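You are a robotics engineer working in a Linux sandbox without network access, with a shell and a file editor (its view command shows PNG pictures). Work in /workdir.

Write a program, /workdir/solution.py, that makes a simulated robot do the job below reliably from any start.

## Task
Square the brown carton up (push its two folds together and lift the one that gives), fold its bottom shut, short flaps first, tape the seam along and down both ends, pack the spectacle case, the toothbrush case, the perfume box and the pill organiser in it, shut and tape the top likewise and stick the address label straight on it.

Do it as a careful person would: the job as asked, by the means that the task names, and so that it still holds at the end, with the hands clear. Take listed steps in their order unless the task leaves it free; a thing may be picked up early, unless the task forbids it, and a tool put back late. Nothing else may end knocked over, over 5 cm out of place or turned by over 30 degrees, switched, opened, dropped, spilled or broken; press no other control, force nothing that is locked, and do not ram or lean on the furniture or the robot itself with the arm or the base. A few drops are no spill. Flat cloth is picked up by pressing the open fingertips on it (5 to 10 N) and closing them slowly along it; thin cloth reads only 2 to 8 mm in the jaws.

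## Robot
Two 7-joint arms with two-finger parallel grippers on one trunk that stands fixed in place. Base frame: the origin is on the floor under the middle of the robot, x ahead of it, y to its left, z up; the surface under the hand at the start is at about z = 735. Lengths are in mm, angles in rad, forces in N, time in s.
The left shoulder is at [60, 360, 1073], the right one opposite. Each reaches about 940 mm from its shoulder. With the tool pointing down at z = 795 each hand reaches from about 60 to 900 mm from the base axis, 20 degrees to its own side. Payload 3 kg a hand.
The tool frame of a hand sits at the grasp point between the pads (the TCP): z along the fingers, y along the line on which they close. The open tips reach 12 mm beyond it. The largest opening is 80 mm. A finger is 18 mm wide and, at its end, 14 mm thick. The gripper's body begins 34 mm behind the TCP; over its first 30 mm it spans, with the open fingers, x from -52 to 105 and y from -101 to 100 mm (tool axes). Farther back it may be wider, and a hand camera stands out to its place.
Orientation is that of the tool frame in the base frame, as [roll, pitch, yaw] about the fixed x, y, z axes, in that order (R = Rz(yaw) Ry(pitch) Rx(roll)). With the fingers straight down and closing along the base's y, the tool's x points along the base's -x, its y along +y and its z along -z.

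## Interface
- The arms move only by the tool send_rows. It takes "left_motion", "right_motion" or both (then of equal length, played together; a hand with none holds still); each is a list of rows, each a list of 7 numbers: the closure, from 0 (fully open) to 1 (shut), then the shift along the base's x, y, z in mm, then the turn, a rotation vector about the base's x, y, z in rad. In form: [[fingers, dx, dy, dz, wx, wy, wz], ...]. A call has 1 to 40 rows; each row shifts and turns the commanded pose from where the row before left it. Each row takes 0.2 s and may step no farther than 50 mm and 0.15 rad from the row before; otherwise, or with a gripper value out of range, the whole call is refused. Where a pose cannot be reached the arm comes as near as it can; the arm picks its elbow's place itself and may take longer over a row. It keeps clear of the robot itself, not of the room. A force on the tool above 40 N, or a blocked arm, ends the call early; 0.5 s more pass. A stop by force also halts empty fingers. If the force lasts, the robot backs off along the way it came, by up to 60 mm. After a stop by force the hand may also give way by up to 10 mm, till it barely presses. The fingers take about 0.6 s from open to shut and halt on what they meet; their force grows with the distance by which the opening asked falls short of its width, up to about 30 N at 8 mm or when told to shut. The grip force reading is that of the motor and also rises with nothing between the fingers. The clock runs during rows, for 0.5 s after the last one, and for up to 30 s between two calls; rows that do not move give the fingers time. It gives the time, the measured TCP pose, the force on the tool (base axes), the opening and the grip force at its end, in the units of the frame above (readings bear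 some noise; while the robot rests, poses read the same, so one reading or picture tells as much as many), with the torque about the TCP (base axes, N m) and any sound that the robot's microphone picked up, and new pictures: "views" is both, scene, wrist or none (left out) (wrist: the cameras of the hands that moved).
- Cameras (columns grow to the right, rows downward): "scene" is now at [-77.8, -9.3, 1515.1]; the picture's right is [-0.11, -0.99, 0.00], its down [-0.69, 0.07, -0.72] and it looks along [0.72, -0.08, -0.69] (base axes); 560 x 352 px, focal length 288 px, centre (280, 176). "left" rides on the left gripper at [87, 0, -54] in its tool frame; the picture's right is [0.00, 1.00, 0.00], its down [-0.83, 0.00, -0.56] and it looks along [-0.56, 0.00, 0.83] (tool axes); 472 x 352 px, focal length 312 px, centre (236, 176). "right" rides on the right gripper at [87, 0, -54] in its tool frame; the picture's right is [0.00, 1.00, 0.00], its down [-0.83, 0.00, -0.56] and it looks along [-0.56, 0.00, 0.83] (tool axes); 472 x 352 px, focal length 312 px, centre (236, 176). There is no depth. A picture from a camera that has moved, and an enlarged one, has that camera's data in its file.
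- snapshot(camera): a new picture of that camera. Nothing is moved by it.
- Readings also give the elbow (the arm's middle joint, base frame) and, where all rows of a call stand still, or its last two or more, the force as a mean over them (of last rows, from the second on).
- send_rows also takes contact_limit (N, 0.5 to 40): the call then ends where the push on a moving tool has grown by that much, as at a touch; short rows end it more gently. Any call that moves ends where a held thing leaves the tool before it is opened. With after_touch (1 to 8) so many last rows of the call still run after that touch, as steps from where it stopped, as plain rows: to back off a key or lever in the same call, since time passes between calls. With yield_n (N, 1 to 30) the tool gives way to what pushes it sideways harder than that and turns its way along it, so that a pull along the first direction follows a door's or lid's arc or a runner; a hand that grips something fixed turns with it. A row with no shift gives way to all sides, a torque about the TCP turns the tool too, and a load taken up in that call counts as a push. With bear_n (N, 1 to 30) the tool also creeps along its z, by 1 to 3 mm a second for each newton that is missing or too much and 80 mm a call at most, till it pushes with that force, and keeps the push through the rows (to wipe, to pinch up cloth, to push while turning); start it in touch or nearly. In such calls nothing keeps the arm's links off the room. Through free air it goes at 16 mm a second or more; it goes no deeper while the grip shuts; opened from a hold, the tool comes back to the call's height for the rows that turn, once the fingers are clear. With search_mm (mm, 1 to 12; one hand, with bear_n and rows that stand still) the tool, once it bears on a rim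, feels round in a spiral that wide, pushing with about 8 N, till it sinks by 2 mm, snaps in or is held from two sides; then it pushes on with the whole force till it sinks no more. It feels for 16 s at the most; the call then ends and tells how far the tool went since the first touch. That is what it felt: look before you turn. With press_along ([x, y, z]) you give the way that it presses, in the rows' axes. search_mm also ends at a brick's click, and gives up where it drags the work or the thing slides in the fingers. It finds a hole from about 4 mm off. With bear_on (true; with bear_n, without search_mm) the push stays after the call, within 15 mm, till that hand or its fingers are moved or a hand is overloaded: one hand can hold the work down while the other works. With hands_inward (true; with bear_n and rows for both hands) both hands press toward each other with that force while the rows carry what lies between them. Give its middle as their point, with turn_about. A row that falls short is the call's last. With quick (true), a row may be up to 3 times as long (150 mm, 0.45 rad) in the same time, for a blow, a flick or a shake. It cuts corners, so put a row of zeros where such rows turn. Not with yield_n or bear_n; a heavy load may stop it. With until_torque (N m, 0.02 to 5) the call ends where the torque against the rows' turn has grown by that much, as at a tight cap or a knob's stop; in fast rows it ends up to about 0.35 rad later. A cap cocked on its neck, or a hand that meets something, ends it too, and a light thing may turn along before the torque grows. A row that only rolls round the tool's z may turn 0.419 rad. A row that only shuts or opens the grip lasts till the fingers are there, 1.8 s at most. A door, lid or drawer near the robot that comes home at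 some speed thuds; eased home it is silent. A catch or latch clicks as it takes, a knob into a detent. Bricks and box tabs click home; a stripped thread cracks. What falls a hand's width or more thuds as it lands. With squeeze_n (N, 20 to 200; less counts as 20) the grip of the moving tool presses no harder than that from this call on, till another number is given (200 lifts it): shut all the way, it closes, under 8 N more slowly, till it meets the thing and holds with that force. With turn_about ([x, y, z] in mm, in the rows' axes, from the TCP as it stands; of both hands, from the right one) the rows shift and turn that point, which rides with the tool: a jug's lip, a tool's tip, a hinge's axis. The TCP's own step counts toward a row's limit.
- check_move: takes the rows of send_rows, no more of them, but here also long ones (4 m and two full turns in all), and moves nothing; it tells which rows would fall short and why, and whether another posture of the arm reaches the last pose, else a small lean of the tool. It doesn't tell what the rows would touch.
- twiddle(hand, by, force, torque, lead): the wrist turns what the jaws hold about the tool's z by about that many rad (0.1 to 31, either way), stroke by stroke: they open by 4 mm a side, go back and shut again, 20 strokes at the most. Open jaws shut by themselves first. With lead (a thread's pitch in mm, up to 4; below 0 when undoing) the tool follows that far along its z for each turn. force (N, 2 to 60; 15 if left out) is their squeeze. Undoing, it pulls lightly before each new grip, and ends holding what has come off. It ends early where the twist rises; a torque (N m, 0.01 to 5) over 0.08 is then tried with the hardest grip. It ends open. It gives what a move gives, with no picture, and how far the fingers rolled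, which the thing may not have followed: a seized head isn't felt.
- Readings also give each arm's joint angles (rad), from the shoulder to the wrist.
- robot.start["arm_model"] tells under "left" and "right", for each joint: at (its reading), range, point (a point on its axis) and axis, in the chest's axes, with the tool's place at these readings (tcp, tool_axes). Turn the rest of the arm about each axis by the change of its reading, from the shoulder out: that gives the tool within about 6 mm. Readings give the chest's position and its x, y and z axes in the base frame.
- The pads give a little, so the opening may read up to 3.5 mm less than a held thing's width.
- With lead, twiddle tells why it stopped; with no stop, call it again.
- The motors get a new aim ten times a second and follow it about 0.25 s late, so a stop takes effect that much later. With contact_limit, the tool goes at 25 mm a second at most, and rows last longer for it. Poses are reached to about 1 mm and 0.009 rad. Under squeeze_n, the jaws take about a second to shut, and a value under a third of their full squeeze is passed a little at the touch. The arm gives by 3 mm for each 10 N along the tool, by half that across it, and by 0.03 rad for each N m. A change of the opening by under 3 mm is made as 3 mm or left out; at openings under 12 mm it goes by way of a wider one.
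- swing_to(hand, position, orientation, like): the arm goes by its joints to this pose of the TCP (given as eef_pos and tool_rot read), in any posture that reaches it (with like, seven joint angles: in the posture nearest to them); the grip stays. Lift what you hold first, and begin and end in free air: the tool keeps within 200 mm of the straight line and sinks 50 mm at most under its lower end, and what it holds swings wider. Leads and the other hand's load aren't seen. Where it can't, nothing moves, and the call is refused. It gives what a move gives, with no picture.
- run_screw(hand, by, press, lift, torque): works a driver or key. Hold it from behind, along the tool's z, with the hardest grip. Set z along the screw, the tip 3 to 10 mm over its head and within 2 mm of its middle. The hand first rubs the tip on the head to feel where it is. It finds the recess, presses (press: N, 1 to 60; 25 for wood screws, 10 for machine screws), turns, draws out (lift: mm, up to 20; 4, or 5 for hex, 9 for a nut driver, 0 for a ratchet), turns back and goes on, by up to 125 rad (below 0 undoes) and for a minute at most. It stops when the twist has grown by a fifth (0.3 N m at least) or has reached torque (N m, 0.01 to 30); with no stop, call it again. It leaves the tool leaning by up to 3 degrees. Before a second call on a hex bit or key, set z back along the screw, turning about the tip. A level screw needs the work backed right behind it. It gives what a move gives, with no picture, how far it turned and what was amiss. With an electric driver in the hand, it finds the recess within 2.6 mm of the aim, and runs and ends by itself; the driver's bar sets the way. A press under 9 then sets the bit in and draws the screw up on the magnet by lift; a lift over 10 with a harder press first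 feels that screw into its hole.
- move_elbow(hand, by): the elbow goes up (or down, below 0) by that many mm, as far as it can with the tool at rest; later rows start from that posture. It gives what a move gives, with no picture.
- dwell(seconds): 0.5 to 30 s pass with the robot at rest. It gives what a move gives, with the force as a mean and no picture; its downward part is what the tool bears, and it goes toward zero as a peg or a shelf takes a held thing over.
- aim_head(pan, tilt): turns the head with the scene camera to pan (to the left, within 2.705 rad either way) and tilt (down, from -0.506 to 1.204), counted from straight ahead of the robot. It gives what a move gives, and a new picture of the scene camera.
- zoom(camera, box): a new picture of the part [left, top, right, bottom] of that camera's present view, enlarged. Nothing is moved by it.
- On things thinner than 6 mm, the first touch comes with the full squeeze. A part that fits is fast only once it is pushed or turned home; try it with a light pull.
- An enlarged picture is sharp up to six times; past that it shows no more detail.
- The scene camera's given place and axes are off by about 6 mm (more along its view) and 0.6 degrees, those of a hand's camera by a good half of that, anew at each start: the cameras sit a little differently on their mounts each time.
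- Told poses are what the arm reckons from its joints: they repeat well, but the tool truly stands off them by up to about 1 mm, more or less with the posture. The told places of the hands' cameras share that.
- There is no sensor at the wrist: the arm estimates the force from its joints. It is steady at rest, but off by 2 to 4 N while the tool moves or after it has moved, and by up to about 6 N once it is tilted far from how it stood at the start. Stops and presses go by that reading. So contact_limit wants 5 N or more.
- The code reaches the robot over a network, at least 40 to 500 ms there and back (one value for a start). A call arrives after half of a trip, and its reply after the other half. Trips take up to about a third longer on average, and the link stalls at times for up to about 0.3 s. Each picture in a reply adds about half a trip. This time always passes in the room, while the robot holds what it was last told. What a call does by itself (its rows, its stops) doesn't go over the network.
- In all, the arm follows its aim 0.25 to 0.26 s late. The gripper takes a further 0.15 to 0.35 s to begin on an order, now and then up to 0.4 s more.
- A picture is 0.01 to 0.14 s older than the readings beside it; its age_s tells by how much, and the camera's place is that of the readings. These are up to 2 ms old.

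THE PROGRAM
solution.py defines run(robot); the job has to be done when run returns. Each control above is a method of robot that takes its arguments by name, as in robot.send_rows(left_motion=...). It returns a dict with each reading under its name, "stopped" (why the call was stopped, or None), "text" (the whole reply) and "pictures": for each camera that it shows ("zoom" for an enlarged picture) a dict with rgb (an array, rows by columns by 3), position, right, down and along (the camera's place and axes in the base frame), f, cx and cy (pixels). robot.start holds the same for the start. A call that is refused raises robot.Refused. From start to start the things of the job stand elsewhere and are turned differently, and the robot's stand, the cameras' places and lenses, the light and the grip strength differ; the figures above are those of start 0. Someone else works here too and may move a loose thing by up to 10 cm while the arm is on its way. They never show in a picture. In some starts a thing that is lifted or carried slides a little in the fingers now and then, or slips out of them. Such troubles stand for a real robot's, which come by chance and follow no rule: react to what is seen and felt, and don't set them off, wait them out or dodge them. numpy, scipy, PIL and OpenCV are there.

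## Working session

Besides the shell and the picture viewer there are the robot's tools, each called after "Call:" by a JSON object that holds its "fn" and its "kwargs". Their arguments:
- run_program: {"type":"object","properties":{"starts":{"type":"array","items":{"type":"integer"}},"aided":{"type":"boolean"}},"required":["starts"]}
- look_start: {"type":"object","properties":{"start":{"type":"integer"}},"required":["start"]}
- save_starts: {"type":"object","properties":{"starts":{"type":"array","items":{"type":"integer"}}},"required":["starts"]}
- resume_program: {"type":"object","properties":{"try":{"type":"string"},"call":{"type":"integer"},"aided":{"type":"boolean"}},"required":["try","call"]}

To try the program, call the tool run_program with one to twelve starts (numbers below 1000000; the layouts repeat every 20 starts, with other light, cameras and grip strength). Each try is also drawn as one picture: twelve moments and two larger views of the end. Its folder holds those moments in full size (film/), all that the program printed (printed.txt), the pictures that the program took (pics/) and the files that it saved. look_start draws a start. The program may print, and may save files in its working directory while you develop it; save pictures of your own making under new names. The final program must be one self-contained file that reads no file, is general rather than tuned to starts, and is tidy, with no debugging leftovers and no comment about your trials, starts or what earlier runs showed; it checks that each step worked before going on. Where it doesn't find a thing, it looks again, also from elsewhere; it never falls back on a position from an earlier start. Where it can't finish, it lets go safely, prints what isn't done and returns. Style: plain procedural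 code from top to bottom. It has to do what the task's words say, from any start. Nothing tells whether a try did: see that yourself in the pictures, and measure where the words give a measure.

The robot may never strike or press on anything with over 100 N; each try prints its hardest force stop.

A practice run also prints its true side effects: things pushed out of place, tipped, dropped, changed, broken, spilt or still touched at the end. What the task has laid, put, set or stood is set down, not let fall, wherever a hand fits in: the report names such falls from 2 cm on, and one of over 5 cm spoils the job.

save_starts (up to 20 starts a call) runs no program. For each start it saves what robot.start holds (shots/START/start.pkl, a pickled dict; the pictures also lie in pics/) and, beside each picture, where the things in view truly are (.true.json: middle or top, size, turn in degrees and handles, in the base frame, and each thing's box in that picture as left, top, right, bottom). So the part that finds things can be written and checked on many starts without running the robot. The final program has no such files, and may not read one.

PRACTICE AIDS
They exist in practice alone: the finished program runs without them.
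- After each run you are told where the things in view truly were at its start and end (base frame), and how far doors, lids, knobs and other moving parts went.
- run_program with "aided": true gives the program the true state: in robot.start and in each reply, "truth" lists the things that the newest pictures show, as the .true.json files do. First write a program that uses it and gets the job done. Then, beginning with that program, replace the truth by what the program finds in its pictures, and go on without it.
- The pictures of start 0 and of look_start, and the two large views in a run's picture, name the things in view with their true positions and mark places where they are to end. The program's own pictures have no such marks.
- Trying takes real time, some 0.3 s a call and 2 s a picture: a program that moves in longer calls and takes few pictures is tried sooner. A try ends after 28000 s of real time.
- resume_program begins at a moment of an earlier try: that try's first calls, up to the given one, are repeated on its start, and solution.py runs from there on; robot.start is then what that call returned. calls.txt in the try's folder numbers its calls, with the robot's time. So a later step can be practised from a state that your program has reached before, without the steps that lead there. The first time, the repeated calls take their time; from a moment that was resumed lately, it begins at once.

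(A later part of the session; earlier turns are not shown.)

```bash
cd /workdir; cat src/h_steps.py
```

```text
# ---------------------------------------------------------------- loose things

def survey():
    """Find the table and the things on it, and measure on the flat carton how the cameras sit on their mounts."""
    for hand in HANDS:
        swing_straight(hand, REST)
    S['head'] = make_view('scene', call('aim_head', pan=0, tilt=.72)['pictures']['scene'])
    S['table'] = table_edges(S['head'])
    set_white([S['head']])
    flat = locate('flat carton')
    views = [view for hand in HANDS for view in views_round(hand, flat, ((80, 1060), (140, 1130), (195, 1080)))]
    views.append(zoom_view(flat, TABLE, 330))
    flat, match = fit(flat_carton, flat, (50, 50, 20), 'carton', views, (25, 14, 8, 4, 4), ('scene',) + HANDS)
    if match < .7:
        S['mount'] = {camera: np.zeros(6) for camera in S['mount']}
        raise RuntimeError('the pictures of the flat carton disagree')
    note('flat carton', flat)
    S['table'] = table_edges(S['head'])
    for name in (*ITEMS, 'tape gun', 'label'):
        locate(name)


def moved(name, before, after):
    """Whether two places of a thing differ by more than the hands allow for."""
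    return np.linalg.norm((after - before)[:2]) > 2.5 or abs(wrap(after[2] - before[2])) > (3 if name in ITEMS else 1.5)


def approach(name, routes_to):
    """Bring the hands to the beginning of routes to a thing, till it is seen from there to lie where they expect it."""
    for _ in range(6):
        before = S['place'][name]
        routes = {hand: enter(hand, choices) for hand, choices in routes_to(before).items()}
        there = {hand: joints(hand) for hand in routes}
        if not moved(name, before, locate(name, *routes)) and all(np.allclose(joints(hand), q, atol=.02) for hand, q in there.items()):
            return routes
    raise RuntimeError('the %s does not keep still' % name)


def reach(routes, step=5):
    """Move where nothing should be in the way."""
    if move(routes, step, contact_limit=9):
        raise RuntimeError('something is in the way of the fingers')


def grasps(name, place, hand):
    """Ways down to an item's long sides: the plain ones where they have room and are in reach, or else the next best."""
    (_, width, height), _ = ITEMS[name]
    along, across = heading(place[2])
    away = unit((place - SHOULDER[hand]) * vec(1, 1, 0))
    ways = []
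    for (spare, aside), lean, side in product(((24, 0), (14, 0), (24, 5), (24, -5)),
                                              (0 * UP, .18 * across, -.18 * across, .19 * away, .37 * away), (along, -along)):
        grasp = tip_at(vec(place[0], place[1], TABLE + height - 13) + across * aside, lean - UP, side, 1 - (width + spare) / 80)
        merit = min(room(hand_balls(*grasp), things(name)), 4) - (24 - spare + abs(aside)) / 20 - 6 * np.linalg.norm(lean)
        if (postures(hand, *raised(grasp, 225 * UP)[:2])[:, 3] > .75).any():
            ways.append((merit, [raised(grasp, 120 * UP), grasp]))
    return [way for merit, way in ways if merit > max(merit for merit, _ in ways) - .2]


def hand_for(name):
    return HANDS[int(S['place'][name][1] < np.mean(S['table'][1:]))]


def take(name):
    """Lift an item a little with the hand on its side of the table. Gives that hand and its pose at the grasp."""
    (_, width, height), _ = ITEMS[name]
    hand = hand_for(name)
    grasp = approach(name, lambda place: {hand: grasps(name, place, hand)})[hand][1]
    go(hand, raised(grasp, 45 * UP))
    reach({hand: [grasp]})
    grip(hand, 1., squeeze_n=20)
    S['held'][hand] = grasp[:2]
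    del S['boxes'][name]
    shift(hand, 55 * UP, step=12)
    if S[hand + '_width'] < min(width, height) - 6:
        raise RuntimeError('the fingers missed the ' + name)
    return hand, grasp[:2]


def clear_away(name, needed):
    """Put an item aside if it lies within the balls that are needed."""
    def gap(by):
        corners = S['boxes'][name][0] + by
        inside = min((corners.min(0)[:2] - (near, right)).min(), left - corners[:, 1].max())
        return min(room(needed, S['boxes'][name], -by), room(specks(S['boxes'][name]), things(name), by) - 8, inside + 5)

    near, right, left = S['table']
    if name not in S['boxes']:
        locate(name)
    for _ in range(3):
        if room(needed, S['boxes'][name]) > 3:
            return
        goal = roomiest(S['place'][name], range(-100, 61, 10), range(-120, 121, 10), gap)
        hand, grasp = take(name)
        by = (goal - S['place'][name]) * vec(1, 1, 0)
        shift(hand, by, step=25)
        set_down(hand, raised(grasp, by))
        note(name, goal)
        shift(hand, 65 * UP)
        locate(name, hand)
        rest(hand)
    raise RuntimeError('there is no room for the ' + name)


# ---------------------------------------------------------------- the carton

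def holding_plan(place):
    """The cost of taping the carton at a place, and the left arm's posture beside the way of the right one."""
    poses = dense([way for ways in taping_routes(place, S['upright']).values() for way in ways])[::2]
    taping, q, _ = plan('right', [poses], like=TAPING_POSTURE)
    if q is None:
        return np.inf, None
    arm = [np.c_[arm_balls('right', q), ARM_RADII] for q in track('right', q, poses)[:, 0]]
    holding, q, _ = plan('left', [[hold(place, S['upright'], True, 0)]], np.vstack(arm + [hand_balls(*p)[[6, 18, 22]] for p in poses]))
    return taping + holding, q


def closing_site():
    """Where both arms can shut and tape the carton, clear of the feeder, the tape gun, the wall and the table's edge."""
    near, right, _ = S['table']
    upright = S['upright']
    least = near + (70 if upright else 90)
    x = max(least, 685, 0 if upright else min(near + 115, 710))
    wish = vec(x, np.clip(max(S['place']['tape gun'][1] + 290, right + 605), np.interp(x, [700, 730], [-95, -25]), -20), 126)
    parts = closing_routes(wish, upright, SPREAD if upright else TUCKED).values()
    routes = [[way for part in parts for way in part.get(hand, ())] for hand in HANDS] + [[hold(wish, upright, True, 0)]]
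    if not upright:
        routes += [turning_route(hand, wish, wish)[:4] for hand in HANDS]
    balls = np.vstack([swept(route) for route in routes] + [footprint(wish)])
    boxes = [*S['boxes']['label'], *S['boxes']['tape gun']]
    site = roomiest(wish, np.arange(0, max(least - x, -40) - 1, -10), range(-40, 31, 10), lambda by: room(balls, boxes, by))
    return min((site + vec(0, 0, spin) for spin in (0, -3, 3)), key=lambda place: holding_plan(place + vec(5, -5, 0))[0])


def footprint(place):
    """Balls round the table's part in which the standing carton turns."""
    return np.array([(place[0] + 140 * cos(a), place[1] + 140 * sin(a), TABLE + 12, 12) for a in range(0, 360, 8)])


def slide_flat(goal):
    """Slide the flat carton under the right hand's open fingertips."""
    def routes_to(flat):
        press = tip_at(vec(flat[0], flat[1], TABLE + 25), -UP, heading(flat[2] + 180)[0], 0.)
        route = [raised(press, 150 * UP), press]
        return {'right': [route, other_way(route)]}

    go('right', approach('flat carton', routes_to)['right'][1])
    shift('right', -25 * UP, step=2, contact_limit=7)
    bear_down('right', 8)
    shift('right', (goal - S['place']['flat carton']) * vec(1, 1, 0), step=4, bear_n=8)
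    lift_off('right', 150 * UP)
    rest('right')


def make_room(site):
    """Slide the flat carton and shift the items till the hands have room to square it up and stand it at site."""
    def hands(flat, stages):
        return np.vstack([swept([way for _, routes in squaring_routes(flat, site)[stages] for way in routes[hand]]) for hand in HANDS])

    for _ in range(5):
        goal = flat = locate('flat carton')
        at_folds, fixed = hands(flat, slice(6)), [*S['boxes']['label'], *S['boxes']['tape gun']]
        if room(at_folds, fixed) < 2:
            xs = np.arange(0, np.clip(S['table'][0] + 70 - flat[0], -70, -1), -10)
            goal = roomiest(flat, xs, range(-50, 51, 10), lambda by: room(at_folds, fixed, by))
        slide = (goal != flat).any()
        needed = [hands(goal, slice(None)), footprint(site)] + [specks(flat_carton(*goal)) + vec(0, 0, 0, 8)] * int(slide)
        for name in ITEMS:
            attempt(clear_away, name, np.vstack(needed))
        if not slide:
            return
        slide_flat(goal)
    raise RuntimeError('there is no room at the folds')


def square_up():
    """Push the folds together, open the carton and stand it on its top flaps."""
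    def routes_to(flat):
        return {hand: [[way for _, routes in squaring_routes(flat, site) for way in routes[hand]]] for hand in HANDS}

    site = S['site'] = vec(*closing_site()[:2], 64)
    make_room(site)
    approach('flat carton', routes_to)
    for i, (step, routes) in enumerate(squaring_routes(S['place']['flat carton'], site)):
        move(routes, step)
        if i == 5:
            if S['left_contact_force'][1] - S['right_contact_force'][1] < 2:
                raise RuntimeError('the carton did not open')
            S['held'] = dict.fromkeys(HANDS)
    S['held'] = {}
    del S['boxes']['flat carton']
    S['place']['carton'], S['boxes']['carton'] = site, carton(*site)
    rest()
    measure_carton(OPEN)


def confirm(flaps):
    """Make sure, with the hands about to touch it, that the carton still stands where it was measured."""
    before = S['place']['carton']
    change = measure_carton(flaps)[0] - before
    if np.linalg.norm(change[:2]) > 10 or abs(wrap(change[2])) > 5:
        raise RuntimeError('the carton has been moved')
    S['place']['carton'] = before


def bend_square():
    """Push the folds together once more where the carton has sprung back too far or stands askew."""
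    angle = 127
    for _ in range(4):
        place, _ = measure_carton(OPEN)
        if S['shear'] < 5 and np.linalg.norm((place - S['site']) * vec(1, 1, 3)) < 45:
            return
        routes = {hand: enter(hand, [bending_route(hand, place, S['shear'], S['site'], angle)]) for hand in HANDS}
        confirm(OPEN)
        for part, step in ((slice(1, 2), 25), (slice(2, 5), 6), (slice(5, 6), 45)):
            move({hand: route[part] for hand, route in routes.items()}, step, .04)
        S['place']['carton'], S['boxes']['carton'] = S['site'], carton(*S['site'])
        rest()
        angle += 4
    raise RuntimeError('the carton does not stay square')


def tuck_short_flaps():
    place, _ = measure_carton(OPEN)
    routes = min(({hand: tucking_route(hand, place, side) for hand in HANDS} for side in (1, -1)),
                 key=lambda routes: sum(plan(hand, [route])[0] for hand, route in routes.items()))
    for hand, route in routes.items():
        enter(hand, [route])
    confirm(OPEN)
    move(routes, 20)
    rest()
    measure_carton(TUCKED)


def drag(goal, flaps):
    """Drag the carton to goal by a flap that stands up."""
    for _ in range(4):
        place, angles = measure_carton(flaps)
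        if np.linalg.norm((goal - place)[:2]) < 10 and abs(wrap(goal[2] - place[2])) < 3:
            return place, angles
        routes = dragging_routes(place, goal, S['upright'], (1, 3) if S['upright'] else (0, 2))
        hand = min(HANDS, key=lambda hand: plan(hand, routes)[0])
        route = enter(hand, routes)
        confirm(flaps)
        go(hand, route[1], step=20)
        grip(hand, 1.)
        go(hand, *route[2:-2], step=15, angle=.08)
        grip(hand, .4)
        go(hand, route[-1])
        S['place']['carton'] = goal
        S['boxes']['carton'] = carton(*goal, *flaps, upright=S['upright'])
        rest(hand)
    raise RuntimeError('the carton does not follow the hand')


def fold():
    """Shut the upper flaps, the short ones first, and leave the left hand holding them down."""
    upright = S['upright']
    place, flaps = drag(closing_site(), SPREAD if upright else TUCKED)
    parts = closing_routes(place, upright, flaps)
    for hand in HANDS:
        enter(hand, [[way for part in parts.values() for way in part.get(hand, ())]])
    confirm(flaps)
    move(parts['shorts'], 10)
    move(parts['hold shorts'], 6)
    move(parts['reach long'], 20)
    if not 1.5 < grip('left', 1.) < 8:
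        raise RuntimeError('the fingers missed the long flap')
    for name, step in (('first long', 6), ('cross over', 30), ('second long', 8)):
        move(parts[name], step)
    grip('left', .75)
    for name, step in (('let go', 10), ('press', 6), ('reach seam', 20), ('take over', 4), ('shift', 30), ('press again', 3)):
        move(parts[name], step)
    shift('left', 20 * UP)
    shift('left', heading(place[2])[0] * 80 + 100 * UP)
    hold_seam(measure_carton(SHUT)[0])
    shift('right', 130 * UP)
    rest('right')
    if measure_carton(SHUT)[1].min() < 78:
        raise RuntimeError('the flaps are not shut')


def hold_seam(place):
    """Hold the flaps down with the left hand, in a posture that will leave the right arm room to tape."""
    def at(beside, height):
        return hold(place, S['upright'], beside, height)

    u, w = heading(place[2])
    above = raised(at(False, 120), u * 60 + w * 40)
    q = holding_plan(place)[1]
    if q is None:
        raise RuntimeError('the carton stands out of reach')
    swing('left', track('left', q, dense([at(True, 0), at(True, 35), at(False, 35), at(False, 0), above]))[-1, 0])
    go('left', at(False, 30), at(False, 4), step=20)
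    bear_down('left', 18)
    S['beside'] = False


# ---------------------------------------------------------------- taping

def at_gun(place, height, closure):
    frame = turn(UP, place[2])
    return vec(place[0], place[1], TABLE + GUN_HEIGHT + height) + frame @ GUN_GRASP[0], frame @ GUN_GRASP[1], closure


def hub():
    """The pixels that the red hub of the tape roll fills in the right hand's picture."""
    red = mask(hand_view('right'), 'hub')[:240].astype(np.uint8)
    outlines = cv2.findContours(cv2.morphologyEx(red, cv2.MORPH_OPEN, np.ones((7, 7), np.uint8)), cv2.RETR_EXTERNAL, cv2.CHAIN_APPROX_SIMPLE)[0]
    filled = np.zeros_like(red)
    if outlines:
        cv2.fillConvexPoly(filled, cv2.convexHull(max(outlines, key=cv2.contourArea)), 1)
    return filled > 0


def gun_slipped():
    now = hub()
    return (now ^ S['hub']).sum() > .1 * (now | S['hub']).sum()


def take_gun():
    """Lift the tape gun by its handle, unless the right hand holds it already."""
    if 'right' in S['held']:
        return
    route = approach('tape gun', lambda place: {'right': [[at_gun(place, height, .45) for height in (170, 0)]]})['right']
    S.setdefault('home', S['place']['tape gun'])
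    go('right', raised(route[1], 50 * UP))
    reach({'right': route[1:]})
    if not 16 < grip('right', 1.) < 28:
        raise RuntimeError('the fingers missed the tape gun')
    S['hub'], S['held']['right'] = hub(), route[1][:2]
    shift('right', 10 * UP, step=3)
    shift('right', 290 * UP, step=25)


def lay_gun_down():
    """Lay the tape gun where it was first taken; the table levels it if it has tipped in the fingers."""
    take_gun()
    enter('right', [[at_gun(S['home'], height, 1.) for height in (300, 0)]])
    go('right', at_gun(S['home'], 130 if gun_slipped() else 20, 1.), step=25)
    go('right', at_gun(S['home'], -3, 1.), step=3, contact_limit=14)
    del S['held']['right']
    grip('right', .4)
    shift('right', 170 * UP)
    S['place']['tape gun'] = S['home']
    change = locate('tape gun', 'right') - S['home']
    rest('right')
    if np.linalg.norm(change[:2]) > 25 or abs(wrap(change[2], 360)) > 12:
        raise RuntimeError('the tape gun is not back in its place')


def press_roller(start, toward, give):
    """Press the roller on the card, from start on, till the arm gives by so many mm. Gives the shift that this took."""
    def lag():
        (aim, wanted), (p, R) = S['aim']['right'], pose('right')
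        return (aim - p + (wanted - R) @ GUN_GRASP[1].T @ (ROLLER - GUN_GRASP[0])) @ toward

    go('right', start, step=5, angle=.06)
    free = lag()
    for _ in range(6):
        missing = give - (lag() - free); S.setdefault('lags', []).append(round(float(lag()), 1))
        if missing < .7:
            break
        shift('right', toward * min(missing, give), step=3)
    return S['aim']['right'][0] - start[0]


def roll_strip():
    """Roll the tape gun over the seam and both ends while the left hand keeps the flaps down."""
    def roll(name, by, step):
        go('right', *[raised(way, by) for way in parts[name]], step=step, angle=.06)

    take_gun()
    upright, place = S['upright'], S['place']['carton']
    parts, u = taping_routes(place, upright), heading(place[2])[0]
    enter('right', [[way for ways in parts.values() for way in ways]], like=TAPING_POSTURE)
    roll('come', 0, 20)
    if gun_slipped():
        go('right', *parts['come'][::-1], step=20)
        lay_gun_down()
        raise RuntimeError('the tape gun slid in the fingers')
    roll('first end', press_roller(parts['first end'][0], u, 6), 4)
    roll('first edge', 0, 5)
    down = press_roller(parts['seam'][0], -UP, 4)
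    roll('seam', down, 8)
    if not S['beside']:
        lift_off('left', 45 * UP)
        go('left', hold(place, upright, True, 35), hold(place, upright, True, 3), step=25)
        S['beside'] = True
    bear_down('left', 18)
    roll('rest of seam', down, 12)
    roll('second edge', 0, 6)
    roll('second end', press_roller(parts['second end'][0], -u, 6), 5)
    roll('leave', 0, 25)


def taped():
    """Whether there is tape, which is redder than the card beside it, all along the seam and well down both ends."""
    def contrast(view, line):
        across = np.arange(-60, 61, 2)
        points = np.array([[at(a, b, h) for b in across] for a, h in line])
        colours = sample(cv2.GaussianBlur(view['rgb'], (0, 0), 1), project(view, points)[0])
        redness = np.log((colours[..., 0] + 3) / (colours[..., 2] + 3))
        return np.median(redness[:, abs(across) < 15], 1) - np.median(redness[:, abs(across) > 33], 1)

    place = S['place']['carton']
    u, w, at = carton_axes(place, S['upright'])
    contrasts = [contrast(zoom_view(place, at(0, 0, 0)[2], 220), [(a, 3) for a in range(-110, 111, 10)])]
    for hand, end in zip(HANDS, (1, -1)):
        enter(hand, [[(at(a * end, 0, h), tool(-UP, u * end), 0.)] for a, h in ((220, 130), (200, 90), (170, 60))])
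        contrasts.append(contrast(hand_view(hand), [(end * (HALF_LONG + CARD), h) for h in range(-15, -46, -10)]))
        rest(hand)
    S['contrasts'] = np.concatenate(contrasts)
    return np.concatenate(contrasts).min() > .1


def tape():
    """Tape the flaps that the left hand holds shut, once more if the strip has gaps."""
    for _ in range(3):
        attempt(roll_strip, hands=['right'], tries=4)
        lift_off('left', 70 * UP + 40 * heading(S['place']['carton'][2])[1])
        attempt(lay_gun_down, hands=['right'], tries=4)
        del S['home']
        rest('left')
        place, flaps = measure_carton(SHUT)
        if flaps.min() < 78:
            break
        if taped():
            return
        hold_seam(place)
    raise RuntimeError('the tape does not hold')


# ---------------------------------------------------------------- packing

def packing_site():
    """Where the carton can be turned over and spread open within the left arm's reach, and leaves room above the items."""
    def gap(by):
        return min(room(hands, boxes, by) + 8, room(body, palms, by), 4 * (752 - np.linalg.norm((wish + by - SHOULDER['left'])[:2])))

    near, right, left = S['table']
    wish = vec(max(675, near + 55), min((left + right) / 2 + 110, -10), 59)
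    routes = [route for hand in HANDS for route in (turning_route(hand, S['place']['carton'], wish)[-4:], spreading_route(hand, wish, True))]
    hands, body = np.vstack([swept(route) for route in routes]), specks(carton(*wish, *SPREAD, upright=True))
    boxes = things('carton')
    palms = boxes + [stand([block((-52, -107, 55), (52, 107, 200))], *S['place'][name])[0] for name in ITEMS if name in S['boxes']]
    return roomiest(wish, np.arange(0, max(near + 55 - wish[0], -30) - 1, -10), range(-70, 121, 10), gap)


def turn_over():
    """Turn the carton onto its taped bottom, between both hands."""
    place, _ = measure_carton(SHUT)
    goal = packing_site()
    routes = {hand: turning_route(hand, place, goal) for hand in HANDS}
    for hand, route in routes.items():
        enter(hand, [route])
    confirm(SHUT)
    for first, last, step, angle in ((1, 2, 20, .14), (2, 3, 4, .14), (3, 5, 8, .04), (5, -4, 45, .14), (-4, -3, 10, .14),
                                     (-3, -2, 3, .14), (-2, -1, 8, .14), (-1, None, 30, .14)):
        S['held'] = dict.fromkeys(HANDS * (first in (3, 5, -4, -3)))
        move({hand: route[first:last] for hand, route in routes.items()}, step, angle)
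    S['upright'], S['place']['carton'] = True, goal
    S['boxes']['carton'] = carton(*goal, upright=True)
    rest()
    measure_carton(OPEN)


def spread():
    """Bend the long flaps outward, so that the hands can reach into the carton."""
    place, _ = measure_carton(OPEN)
    routes = {hand: enter(hand, [route, other_way(route)]) for hand in HANDS for route in [spreading_route(hand, place, True)]}
    confirm(OPEN)
    move(routes, 12)
    S['boxes']['carton'] = carton(*place, *SPREAD, upright=True)
    rest()
    if measure_carton(SPREAD)[1][::2].max() > -50:
        raise RuntimeError('the long flaps do not stay out')


def drops(name, place):
    """Ways down into the carton for an item: the first two lie side by side, the others on top of them."""
    index = list(ITEMS).index(name)
    lane, lean = (38, -42)[index % 2], (20, 12)[index // 2]
    depth = (42 + (HALF_WIDE - abs(lane)) * sin(lean)) / cos(lean)
    u, w, at = carton_axes(place, True)
    ends = [tip_at(at(0, lane, -depth) - 10 * side, w * np.sign(lane) * sin(lean) - UP * cos(lean), side, 1.) for side in (u, -u)]
    return [[raised(end, 200 * UP), end] for end in ends]


def lies_inside(name, place):
    """Whether a hand's camera sees the item in the carton."""
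    hand = hand_for(name)
    enter(hand, drops(name, place))
    view = hand_view(hand)
    rest(hand)
    mouth = brick(*place, (2 * HALF_LONG, 2 * HALF_WIDE, RIM[True]))
    scale = project(view, mouth[0].mean(0))[1] / view['f']
    S['inside'] = (mask(view, name) & (silhouette(view, mouth) > 0)).sum() * scale ** 2 / np.prod(ITEMS[name][0][:2]), view
    return S['inside'][0] > .2


def pack(name):
    place, _ = measure_carton(SPREAD)
    if name not in S['boxes']:
        if lies_inside(name, place):
            return
        locate(name)
    hand, _ = take(name)
    shift(hand, 170 * UP)
    set_down(hand, enter(hand, drops(name, place))[1])
    if not lies_inside(name, place):
        raise RuntimeError('the %s is not in the carton' % name)
```

```bash
cd /workdir; cat dev/harness.py dev/build.py dev/lg.sh dev/ed.py dev/last.sh; cat /tmp/t9.py /tmp/t11.py /tmp/t16.py; ls -d runs/* tries/* 2>/dev/null | tail; ls
```

```text
# ---- dev harness
import pickle, base64, builtins, traceback, time
from PIL import Image
np.set_printoptions(precision=1, suppress=True, linewidth=200)
TR = {}; N = [0]
def log(*a):
    with open('log.txt', 'a') as f: builtins.print('[%d]' % N[0], *a, file=f)
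_call = call
def extra():
    return ' | '.join(l for l in S['text'].split('\n') if not any(l.startswith(k) for k in('time_s','left_','right_','chest','head pan','pictures','stops so')) and 'joints allow' not in l).replace('the force on the tool changed by as much as was asked','touch').replace("; the commanded pose now lies on the row's line, as far along as the tool got",'')[:170]
def call(name, **k):
    N[0] += 1
    r = _call(name, **k); t = r.get('truth')
    if t:
        t = t['things'] if isinstance(t, dict) else t
        TR.update({x['name']: x for x in t}); S['seen'] = [x['name'] for x in t]
    if name in ('send_rows', 'swing_to') and (r.get('stopped') or 'reach' in r['text'] or 'thud' in r['text'] or 'crack' in r['text']): log('  ', name, extra())
    return r
def show(tag=''):
    log(tag, *['%s p%s F%s w%s g%s' % (h[0], np.array(S[h+'_eef_pos']), np.array(S[h+'_contact_force']), S[h+'_width'], S[h+'_grasp_force']) for h in HANDS], extra())
def true_place(name):
    try:
        if name in ITEMS: t = TR[name]; return vec(*t['centre'][:2], t['yaw'])
        if name == 'tape gun': t = TR['red tape gun']; return vec(*t['handles'][0][:2], t['yaw'])
        if name == 'label': t = TR['address label']; return vec(*t['centre'][:2], t['yaw'] + 90)
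        c = TR['brown carton']
        if name == 'flat carton': return vec(*(vec(*c['centre'][:2]) + 85 * heading(c['yaw'])[0][:2]), c['yaw'] + 90)
        return vec(*(vec(*c['centre']) - (1 if c['centre'][2] < 830 else -1) * 86.75 * np.cross(UP, heading(c['yaw'])[0]))[:2], c['yaw'])
    except KeyError: return None
def err(name, p):
    t = true_place(name)
    return '' if t is None else 'err %s' % vec(*(p - t)[:2], wrap(p[2] - t[2]))
def true_flaps():
    k = 't' if S['upright'] else 'b'
    return ' '.join(n.split()[2][:2] + '=%g' % t['now'] for n, t in sorted(TR.items()) if 'now' in t and n in S.get('seen', ()) and n.split()[3][0] == k)
def save(view, name, boxes=None, colour=None):
    im = view['rgb'].copy()
    if colour: m = mask(view, colour).astype(np.uint8); im[(m - cv2.erode(m, np.ones((3, 3), np.uint8))) > 0] = (0, 255, 255); im[view['hidden']] //= 2
    if boxes is not None: s = silhouette(view, boxes); im[(s - cv2.erode(s, np.ones((3, 3), np.uint8))) > 0] = (255, 0, 0)
    Image.fromarray(im).save(name + '.png')
_fit = fit
def fit(model, guess, spread, colour, views, *a):
    v, m = _fit(model, guess, spread, colour, views, *a); S['fit'] = (v, m)
    S.setdefault('fits', []).append(round(float(m), 2))
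    for i, view in enumerate(views[:3]): save(view, 'f%03d_%d' % (N[0], i), model(*v), colour)
    if len(a) > 1 or len(guess) > 3 or len(views) > 1: pickle.dump(dict(views=[{k: x for k, x in w.items() if k not in COLOURS} for w in views], S=state(), TR=dict(TR), guess=guess), open('f%03d.pkl' % N[0], 'wb'))
    return v, m
_locate = locate
def locate(name, *hands):
    S['fits'] = []; p = _locate(name, *hands); log(name, hands or '', p, err(name, p), S['fits']); return p
_measure = measure_carton
def measure_carton(flaps, *hands):
    S['fits'] = []
    try: return _measure(flaps, *hands)
    finally: v = S['fit'][0]; log('carton', v, err('carton', v[:3]), S['fits'], true_flaps())
_hub = hub
def hub():
    h = _hub(); t = TR.get('red tape gun'); o = ''
    if t and 'red tape gun' in S['seen']:
        p, R = pose('right'); G = GUN_GRASP[1] @ R.T; H = G @ (vec(*t['handles'][0]) - p); D = G @ (vec(*t['centre']) - t['handles'][0]); o = 'true tcp %s dir %s' % (-H, D)
    b = S.get('hub', h); log('hub', h.sum(), '%.3f' % ((h ^ b).sum() / max((h | b).sum(), 1)), o, 'grip', S['right_grasp_force'], 'F', S['right_contact_force']); return h
_plan = plan
def plan(hand, routes, *a, **k):
    r = _plan(hand, routes, *a, **k)
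    if r[0] > 25 and S.get('verbose'): log('   plan', hand, '%.1f' % r[0], r[1])
    return r
def print(*a): log('PRINT', *a); builtins.print(*a)
_taped = taped
def taped():
    r = _taped(); log('taped', r, '%.2f' % S['contrasts'].min() if r and S['contrasts'].min() > .2 else (100 * S.pop('contrasts')).astype(int).tolist()); return r
_inside = lies_inside
def lies_inside(name, place):
    r = _inside(name, place); share, view = S.pop('inside'); log('inside', name, '%.2f' % share); save(view, 'in%03d' % N[0], None, name); return r
_press = press_roller
def press_roller(*a):
    n = N[0]; r = _press(*a); log('press %.1f in %d' % (r @ a[1], N[0] - n), S.pop('lags'), 'F', S['right_contact_force']); return r
_move = move
def move(routes, *a, **k):
    r = _move(routes, *a, **k)
    for h in routes:
        miss = S[h + '_eef_pos'] - S['aim'][h][0]
        if np.linalg.norm(miss) > 9: log('   MISS', h, miss, 'F', S[h + '_contact_force'], S[h + '_joint angles'])
    if S.get('verbose'): show(' '.join('%s=%g' % (n.split()[2][:2], t['now']) for n, t in TR.items() if 'wall' in n and n in S['seen']))
    return r
def state():
    return {k: ({a: b for a, b in v.items() if a in ('position', 'axes', 'f', 'cx', 'cy', 'camera')} | {'rgb': v['rgb'].shape} if k == 'head' else v) for k, v in S.items() if k not in ('robot', 'pictures', 'truth', 'text', 'fit', 'fits')}
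def mark(tag):
    pickle.dump((state(), N[0]), open('state_%s.pkl' % tag, 'wb')); log('== mark', tag, 't=%d' % S['time_s'])
def restore(robot):
    begin(robot)
    if RESUME:
        s, N[0] = pickle.loads(base64.b64decode(RESUME)); S.update(s); S['head']['rgb'] = np.zeros(S['head']['rgb'], np.uint8); S['text'] = ''
def run(robot):
    restore(robot)
    try:
        for i, step in list(enumerate(STEPS))[FIRST:LAST]:
            log('##', step[0]); attempt(*step[2:], tries=step[1]); mark(i + 1)
        if 'extra_step' in globals(): extra_step()
    except Exception as e: log('FAILED',repr(e),[(f.name,f.lineno) for f in traceback.extract_tb(e.__traceback__)][1:]); show()
"""build.py [final] | [run folder prefix or -] [state tag] [first] [last] [extra files]"""
import sys,glob,base64,pickle
src=''.join(open(f).read() for f in sorted(glob.glob('/workdir/src/?_*.py'))); a=sys.argv[1:]
if a[0]!='final':
    res=None
    if a[0]!='-':
        d=sorted(glob.glob('/workdir/runs/%s*'%a[0]))[0]; b=open('%s/state_%s.pkl'%(d,a[1]),'rb').read(); res=base64.b64encode(b).decode(); print('resume',d.split('/')[-1],'call',pickle.loads(b)[1])
    src+='\nRESUME=%r\nFIRST,LAST=%s,%s\n'%(res,a[2],a[3])+open('/workdir/dev/harness.py').read()+''.join(open(f).read() for f in a[4:])
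compile(src,'solution.py','exec'); open('/workdir/solution.py','w').write(src)
#!/bin/bash
for d in $(ls -d /workdir/runs/$(basename $(ls -d /workdir/runs/[0-9]* | tail -1) | cut -c1-3)*); do echo "=== $(basename $d)"; cut -c1-260 $d/log.txt | sed 's/ w0.0 g[12].\..//g; s/  */ /g; s/\[ /[/g' | grep -E "${1:-.}"; grep -A12 Traceback $d/printed.txt | tail -6; done
def sub(path, old, new):
    s=open(path).read(); assert s.count(old)==1,(path,old,s.count(old)); open(path,'w').write(s.replace(old,new))
def span(path, a, b, new):
    s=open(path).read(); i=s.index(a); j=s.index(b,i) if b else len(s); open(path,'w').write(s[:i]+new+s[j:])
A,B,C,D,E,F,G,H,I,Z=['/workdir/src/'+n+'.py' for n in 'a_base b_kin c_models d_see e_routes f_move g_look h_steps i_label z_run'.split()]
HA='/workdir/dev/harness.py'
#!/bin/bash
ls -dt /workdir/runs/* | head -1
import glob
exec(''.join(open(f).read() for f in sorted(glob.glob('/workdir/src/?_*.py')))); exec(open('/workdir/dev/lay.py').read()); np.set_printoptions(precision=0,suppress=True,linewidth=200)
import time
GUNS={0:(798,-429,-80),1:(811,-301,-89),2:(907,-389,-85),3:(813,-307,-80),4:(791,-360,-74),5:(849,-316,-91),6:(906,-381,-95),7:(813,-407,-80),8:(863,-393,-90),9:(813,-307,-80),10:(874,-373,-97),11:(798,-301,-89),14:(809,-446,-87),16:(813,-307,-80),13:(813,-507,-80),15:(930,-470,-88),18:(885,-320,-97),19:(860,-430,-90)}
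def setup(i):
    T=layout(i); c=T['brown carton']; flat=vec(*(vec(*c['centre'][:2])+85*heading(c['yaw'])[0][:2]),c['yaw']+90); S.update(place={},boxes={},upright=False)
    S['table']=(645,-735,372) if i==15 else (545,-835,272) if i==13 else (593,-685,423) if i in(2,6,8,10) else (545,-735,372) if i in(0,7,14,19) else (545,-635,472)
    note('flat carton',flat); note('tape gun',vec(*GUNS.get(i,(S['table'][0]+270,S['table'][1]+310,-87))))
    for n in ITEMS:
        if n in T: note(n,vec(*T[n]['centre'][:2],T[n]['yaw']))
    if 'address label' not in T: return False
    note('label',vec(*T['address label']['centre'][:2],T['address label']['yaw']+90)); return True
def locate(n,*h): return S['place'][n]
def carry(n,h,onward): S['was']=S['place'][n]; print('     move',n[:5],h,onward((vec(0,0,0),0))[0][-1][0],len(grasps(n,S['place'][n])),end='')
def rest(*h): pass
def slide_flat(g): print('     slide',g-S['place']['flat carton'],end='')
ca=clear_away
def clear_away(n,needed):
    if n in S['place']: ca(n,needed)
if __name__=='__main__':
  for i in range(20):
    if not setup(i): print(i,'no label'); continue
    t=time.time(); A=closing_site(False); print(i,S['table'][:2],len(S['place']),A,closing_site(True),end='')
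    try: make_room(A)
    except RuntimeError as e: print(e)
    print('  %.0fs'%(time.time()-t))
__name__='x'; exec(open('/tmp/t9.py').read())
from multiprocessing import Pool; __name__='__main__'
import io,contextlib
def job(i):
    global carry,locate
    setup(i); A=vec(*(A0:=closing_site())[:2],64); hp=holding_plan(A0)[0]
    def slide(g): note('flat carton',g)
    globals()['slide_flat']=slide; globals().update(take=lambda n:('left',(vec(0,0,0),0)),shift=lambda *a,**k:0,set_down=lambda *a:0)
    make_room(A); del S['boxes']['flat carton']; A[2]=128; S['place']['carton']=A; B=packing_site(); S['boxes']={k:v for k,v in S['boxes'].items()}
    o='%2d A%s %d B%s fl %s'%(i,A0,hp,B,[int(room(swept(turning_route(h,A,B)),things())) for h in HANDS]); o+=' %s'%[int(plan(h,[turning_route(h,A,B)])[0]) for h in HANDS]
    o+=' body %d'%room(specks(carton(*B,*SPREAD,upright=True)),things()); S['upright']=True; S['place']['carton']=B; S['boxes']['carton']=carton(*B,*SPREAD,upright=True)
    L=[]
    for name in ITEMS:
        hand = HANDS[int(S['place'][name][1] < np.mean(S['table'][1:]))]; c,q,r=plan(hand,[w+[raised(w[1],225*UP)] for w in grasps(name,S['place'][name],hand)]); L.append('%s:%d/%d/%d/%d'%(hand[0],min(c,99),room(swept(r),things(name)) if r else -99,r and np.degrees(np.arccos(-r[0][1][2,2])),min(99,plan(hand,drops(name,B))[0]))); del S['boxes'][name]
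    D=closing_site(); return (o+' '+' '.join(L)+' D%s %d'%(D,holding_plan(D)[0])).replace('. ',' ').replace('  ',' ')
with Pool(2) as P: print('\n'.join(P.map(job,range(20))))
import glob,pickle
exec(''.join(open(f).read() for f in sorted(glob.glob('/workdir/src/[a-h]_*.py'))))
np.set_printoptions(precision=2, suppress=True, linewidth=220)
for run,st in (('085_start1',5),('077_start0',13),('085_start3',5)):
    S.update(pickle.load(open('/workdir/runs/%s/state_%d.pkl'%(run,st),'rb'))[0])
    parts=taping_routes(S['place']['carton'],S['upright']); ways=[w for p in parts.values() for w in p]
    _,q0,_=plan('right',[ways],like=TAPING_POSTURE); qa=track('right',q0,dense(ways))[-1,0]
    c,qb,_=plan('right',[[at_gun(S['place']['tape gun'],h,1.) for h in (300,0)]])
    print(run,S['table'],qa,qb,c)
    for s in np.linspace(0,1,9):
        p,R=chain('right',qa+(qb-qa)*s)[-1]; G=R@GUN_GRASP[1].T; pts=(GUN.reshape(-1,3)-GUN_GRASP[0])@G.T+p
        arm=np.c_[arm_balls('right',qa+(qb-qa)*s),ARM_RADII]
        print('  %.2f'%s,p.round(),'nose',(G@(ROLLER-GUN_GRASP[0])+p).round(),'ymin %.0f xmax %.0f zmin %.0f'%(pts[:,1].min(),pts[:,0].max(),pts[:,2].min()),'gun up',G[:,2])
runs/080_start0
runs/081_start0
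runs/081_start1
runs/082_start0
runs/083_start0
runs/084_start1
runs/085_start1
runs/085_start13
runs/085_start2
runs/085_start3
__pycache__
dev
m.png
pics
runs
shots
solution.py
src
start0
```

```bash
cd /workdir; python3 dev/build.py 085_start3 14 14 15; tail -5 runs/085_start3/log.txt | cut -c1-250; cat runs/085_start3/log.txt | grep -i label | cut -c1-200; cat dev/lay.py
```

```text
resume 085_start3 call 405
[387] hub 52608 0.015 true tcp [57.4  0.   1.8] dir [93.8 17.5 -0.2] grip 37.6 F [-1.6, 0.2, -2.9]
[393] tape gun ('right',) [ 819.5 -305.   -77. ] err [ 2.5 -0.   1. ] [0.66, 0.65]
[396] carton [688.6 -23.4 130.2  93.2  90.   90.   90.    1.1] err [0.1 0.3 0.2] [0.92] 
[405] taped True 0.27
[405] == mark 14 t=748
[36] label  [836.9 315.    0.1] err [-0.1  2.   0.1] [0.53]
import json,glob,numpy as np
def layout(i):
    T={}
    for f in sorted(glob.glob('/workdir/shots/%d/**/*.true.json'%i,recursive=True)):
        t=json.load(open(f)); t=t['things'] if isinstance(t,dict) else t
        for x in t: T[x['name']]=x
    if 'brown carton' not in T:
        w=T['brown carton inside']; a=np.radians(w['yaw']+90); T['brown carton']=dict(centre=[w['top'][0]+45*np.cos(a),w['top'][1]+45*np.sin(a),737],yaw=w['yaw'])
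    return T
```

Call:
{"fn": "resume_program", "kwargs": {"try": "085_start3", "call": 405, "aided": true}}

```text
refused: call: 1 to 404 in that try
```

```bash
cd /workdir; tail -5 runs/085_start3/calls.txt | cut -c1-200
```

```text
400 740.1 s swing_to
401 743.7 s swing_to
402 745.0 s send_rows
403 745.0 s snapshot
404 748.5 s swing_to
```

Call:
{"fn": "resume_program", "kwargs": {"try": "085_start3", "call": 404, "aided": true}}

```text
start 3: the program ran to its end; ended at 726 s after 10 calls; force stops 7, the hardest at 53 N; side effects: lp gun on the floor; lp label is still touched; lp brush was dropped, not set down; lp scent was dropped, not set down; toothbrush case was let fall 8 cm into its place; perfume box was let fall 11 cm into its place; picture: runs/086_start3/film.png
truly, at the start (base frame, mm): brown carton middle [737.0, 53.0, 737.0], turned -90.0 degrees; spectacle case middle [622.0, 313.0, 752.0], turned -88.0 degrees; brown carton inside top [692.0, 53.0, 823.0], turned -90.0 degrees; toothbrush case middle [692.0, -372.0, 748.0], turned -92.0 degrees; perfume box middle [723.0, 221.0, 753.0], turned -14.0 degrees; pill organiser middle [617.0, -357.0, 746.0], turned -93.0 degrees; address label middle [837.0, 313.0, 810.0], turned -90.0 degrees; brown carton left bottom flap middle [647.0, 88.0, 744.0], turned to 0.0 degrees (shut 90.0, open 0.0); brown carton back bottom flap middle [643.0, -117.0, 747.0], turned to 0.0 degrees (shut 90.0, open 0.0); brown carton right bottom flap middle [647.0, -152.0, 740.0], turned to -0.0 degrees (shut 90.0, open 0.0); brown carton front bottom flap middle [643.0, 53.0, 737.0], turned to 0.0 degrees (shut 90.0, open 0.0); brown carton left wall middle [737.0, 88.0, 744.0],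 turned to 2.0 degrees (shut 90.0, open 0.0); label feeder middle [863.0, 313.0, 772.0], turned -90.0 degrees; brown carton back wall middle [737.0, -117.0, 747.0], turned to 178.0 degrees (shut 90.0, open 0.0); brown carton left top flap middle [827.0, 88.0, 744.0], turned to 0.0 degrees (shut 90.0, open 0.0); brown carton front top flap middle [831.0, 53.0, 737.0], turned to 0.0 degrees (shut 90.0, open 0.0)
truly, at the end (base frame, mm): brown carton middle [809.0, -50.0, 871.0], turned -89.0 degrees; spectacle case middle [656.0, -57.0, 752.0], turned 35.0 degrees; brown carton inside top [895.0, -49.0, 916.0], turned -89.0 degrees; toothbrush case middle [753.0, 54.0, 751.0], turned -74.0 degrees; perfume box middle [627.0, 22.0, 753.0], turned 43.0 degrees; pill organiser middle [718.0, 33.0, 752.0], turned -60.0 degrees; address label middle [780.0, 313.0, 950.0], turned -90.0 degrees; label feeder middle [863.0, 313.0, 772.0], turned -90.0 degrees; brown carton left wall middle [894.0, 72.0, 871.0], turned to 89.3 degrees (shut 90.0, open 0.0); brown carton left bottom flap middle [894.0, 29.0, 920.0], turned to 88.0 degrees (shut 90.0, open 0.0); brown carton left top flap middle [895.0, 71.0, 782.0], turned to 1.4 degrees (shut 90.0, open 0.0); brown carton front bottom flap middle [843.0, -49.0, 948.0], turned to 52.6 degrees (shut 90.0, open 0.0); lost property register middle [1072.0, 338.0, 746.0], turned -94.0 degrees; brown carton back bottom flap middle [949.0, -50.0, 949.0], turned to 51.5 degrees (shut 90.0, open 0.0); brown carton front top flap middle [811.0, -50.0, 778.0], turned to 3.2 degrees (shut 90.0, open 0.0)
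truly, parts that move: brown carton left bottom flap turns from 90 (shut) to 0 (open) degrees: 0 at the start, 0 to 98 on the way, 88 at the end; brown carton back bottom flap turns from 90 (shut) to 0 (open) degrees: 0 at the start, -0.7 to 90.3 on the way, 51.5 at the end; brown carton right bottom flap turns from 90 (shut) to 0 (open) degrees: -0 at the start, -0 to 92.8 on the way, 88.9 at the end; brown carton front bottom flap turns from 90 (shut) to 0 (open) degrees: 0 at the start, -0.7 to 90.3 on the way, 52.6 at the end; brown carton left wall turns from 90 (shut) to 0 (open) degrees: 2 at the start, 2 to 129.2 on the way, 89.3 at the end; brown carton back wall turns from 90 (shut) to 0 (open) degrees: 178 at the start, 50.8 to 178 on the way, 90.7 at the end; brown carton left top flap turns from 90 (shut) to 0 (open) degrees: 0 at the start, 0 to 2.2 on the way, 1.4 at the end; brown carton front top flap turns from 90 (shut) to 0 (open) degrees: 0 at the start, -3.2 to 11.3 on the way, 3.2 at the end
```

```bash
cd /workdir; ls runs/086_start3 | head -30; head -5 runs/086_start3/calls.txt; cat runs/086_start3/log.txt | cut -c1-250; grep -n -E "hub|press|way|left the" runs/085_start3/log.txt | cut -c1-200; awk 'NR%20==0' runs/085_start3/calls.txt | tr '\n' ';'
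```

```text
calls.txt
f406.pkl
f406_0.png
f410.pkl
f410_0.png
f410_1.png
film
film.png
log.txt
pics
printed.txt
solution.py
1 2.1 s swing_to
2 3.9 s swing_to
3 5.0 s aim_head
4 5.1 s snapshot
5 5.2 s zoom
[405] ## stick the label on
[406] carton [902.4 -42.3  90.1  90.   90.   90.   90.   -4.9] err [ 6.7  6.2 -0.9] [0.61] 
[410] label ('left',) [837.4 313.   -0.2] err [ 0.4 -0.  -0.2] [0.99, 0.99]
[415] FAILED RuntimeError('out of the reach of the left arm') [('attempt', 890), ('stick_label', 1575), ('enter', 841)]
[415]  l p[738.9 315.  985.9] F[-0.5  1.2  0. ] w0.4 g36.3 r p[ 433.5 -360.  1329.9] F[-3.   0.4  2.6] w80.0 g0.1 
14:[43] PRINT Trying again, because something is in the way of the fingers
41:[150] hub 52861 0.000 true tcp [58.   0.5  2.9] dir [94.  17.6  0.1] grip 38.2 F [-4.7, 0.3, 4.4]
42:[156] hub 51686 0.024 true tcp [57.3  0.5  2.7] dir [93.5 17.4 -0.2] grip 37.9 F [2.7, 0.9, -2.3]
43:[160] press 12.8 in 4 [0.1, 0.4, 5.0, 6.1] F [5.9, -3.0, -4.1]
44:[166] press 11.2 in 4 [1.0, 1.4, 1.4, 4.8] F [0.1, -1.5, 4.5]
46:[177] press 13.8 in 5 [0.4, 0.0, 5.3, 5.5, 6.4] F [-4.4, 6.3, -2.3]
47:[183] hub 52510 0.014 true tcp [57.6  0.2  2.8] dir [94.3 17.8 -0.7] grip 37.8 F [-1.7, -0.3, -3.8]
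95:[354] hub 52868 0.009 true tcp [57.5  0.4  2. ] dir [93.8 17.6  0.1] grip 38.0 F [-3.9, 0.5, 1.6]
96:[362] hub 51745 0.028 true tcp [57.8  0.4  1.5] dir [93.5 17.5  0.2] grip 37.9 F [0.8, -0.1, -2.8]
97:[365] press 10.8 in 3 [0.1, 1.2, 6.1] F [3.0, -4.4, -3.4]
98:[371] press 12.0 in 4 [1.6, 1.3, 1.4, 5.5] F [0.4, -2.5, 5.0]
100:[381] press 14.0 in 4 [0.7, 1.0, 4.4, 6.2] F [-4.2, 5.0, -1.6]
102:[387] hub 52608 0.015 true tcp [57.4  0.   1.8] dir [93.8 17.5 -0.2] grip 37.6 F [-1.6, 0.2, -2.9]
20 23.0 s snapshot;40 36.2 s zoom;60 63.0 s send_rows;80 90.4 s send_rows;100 140.1 s send_rows;120 181.6 s send_rows;140 225.3 s send_rows;160 256.0 s send_rows;180 302.6 s send_rows;200 335.1 s snapshot;220 379.8 s swing_to;240 420.7 s swing_to;260 457.6 s send_rows;280 493.1 s send_rows;300 536.0 s send_rows;320 570.5 s send_rows;340 623.8 s zoom;360 663.0 s send_rows;380 701.0 s send_rows;400 740.1 s swing_to;
```

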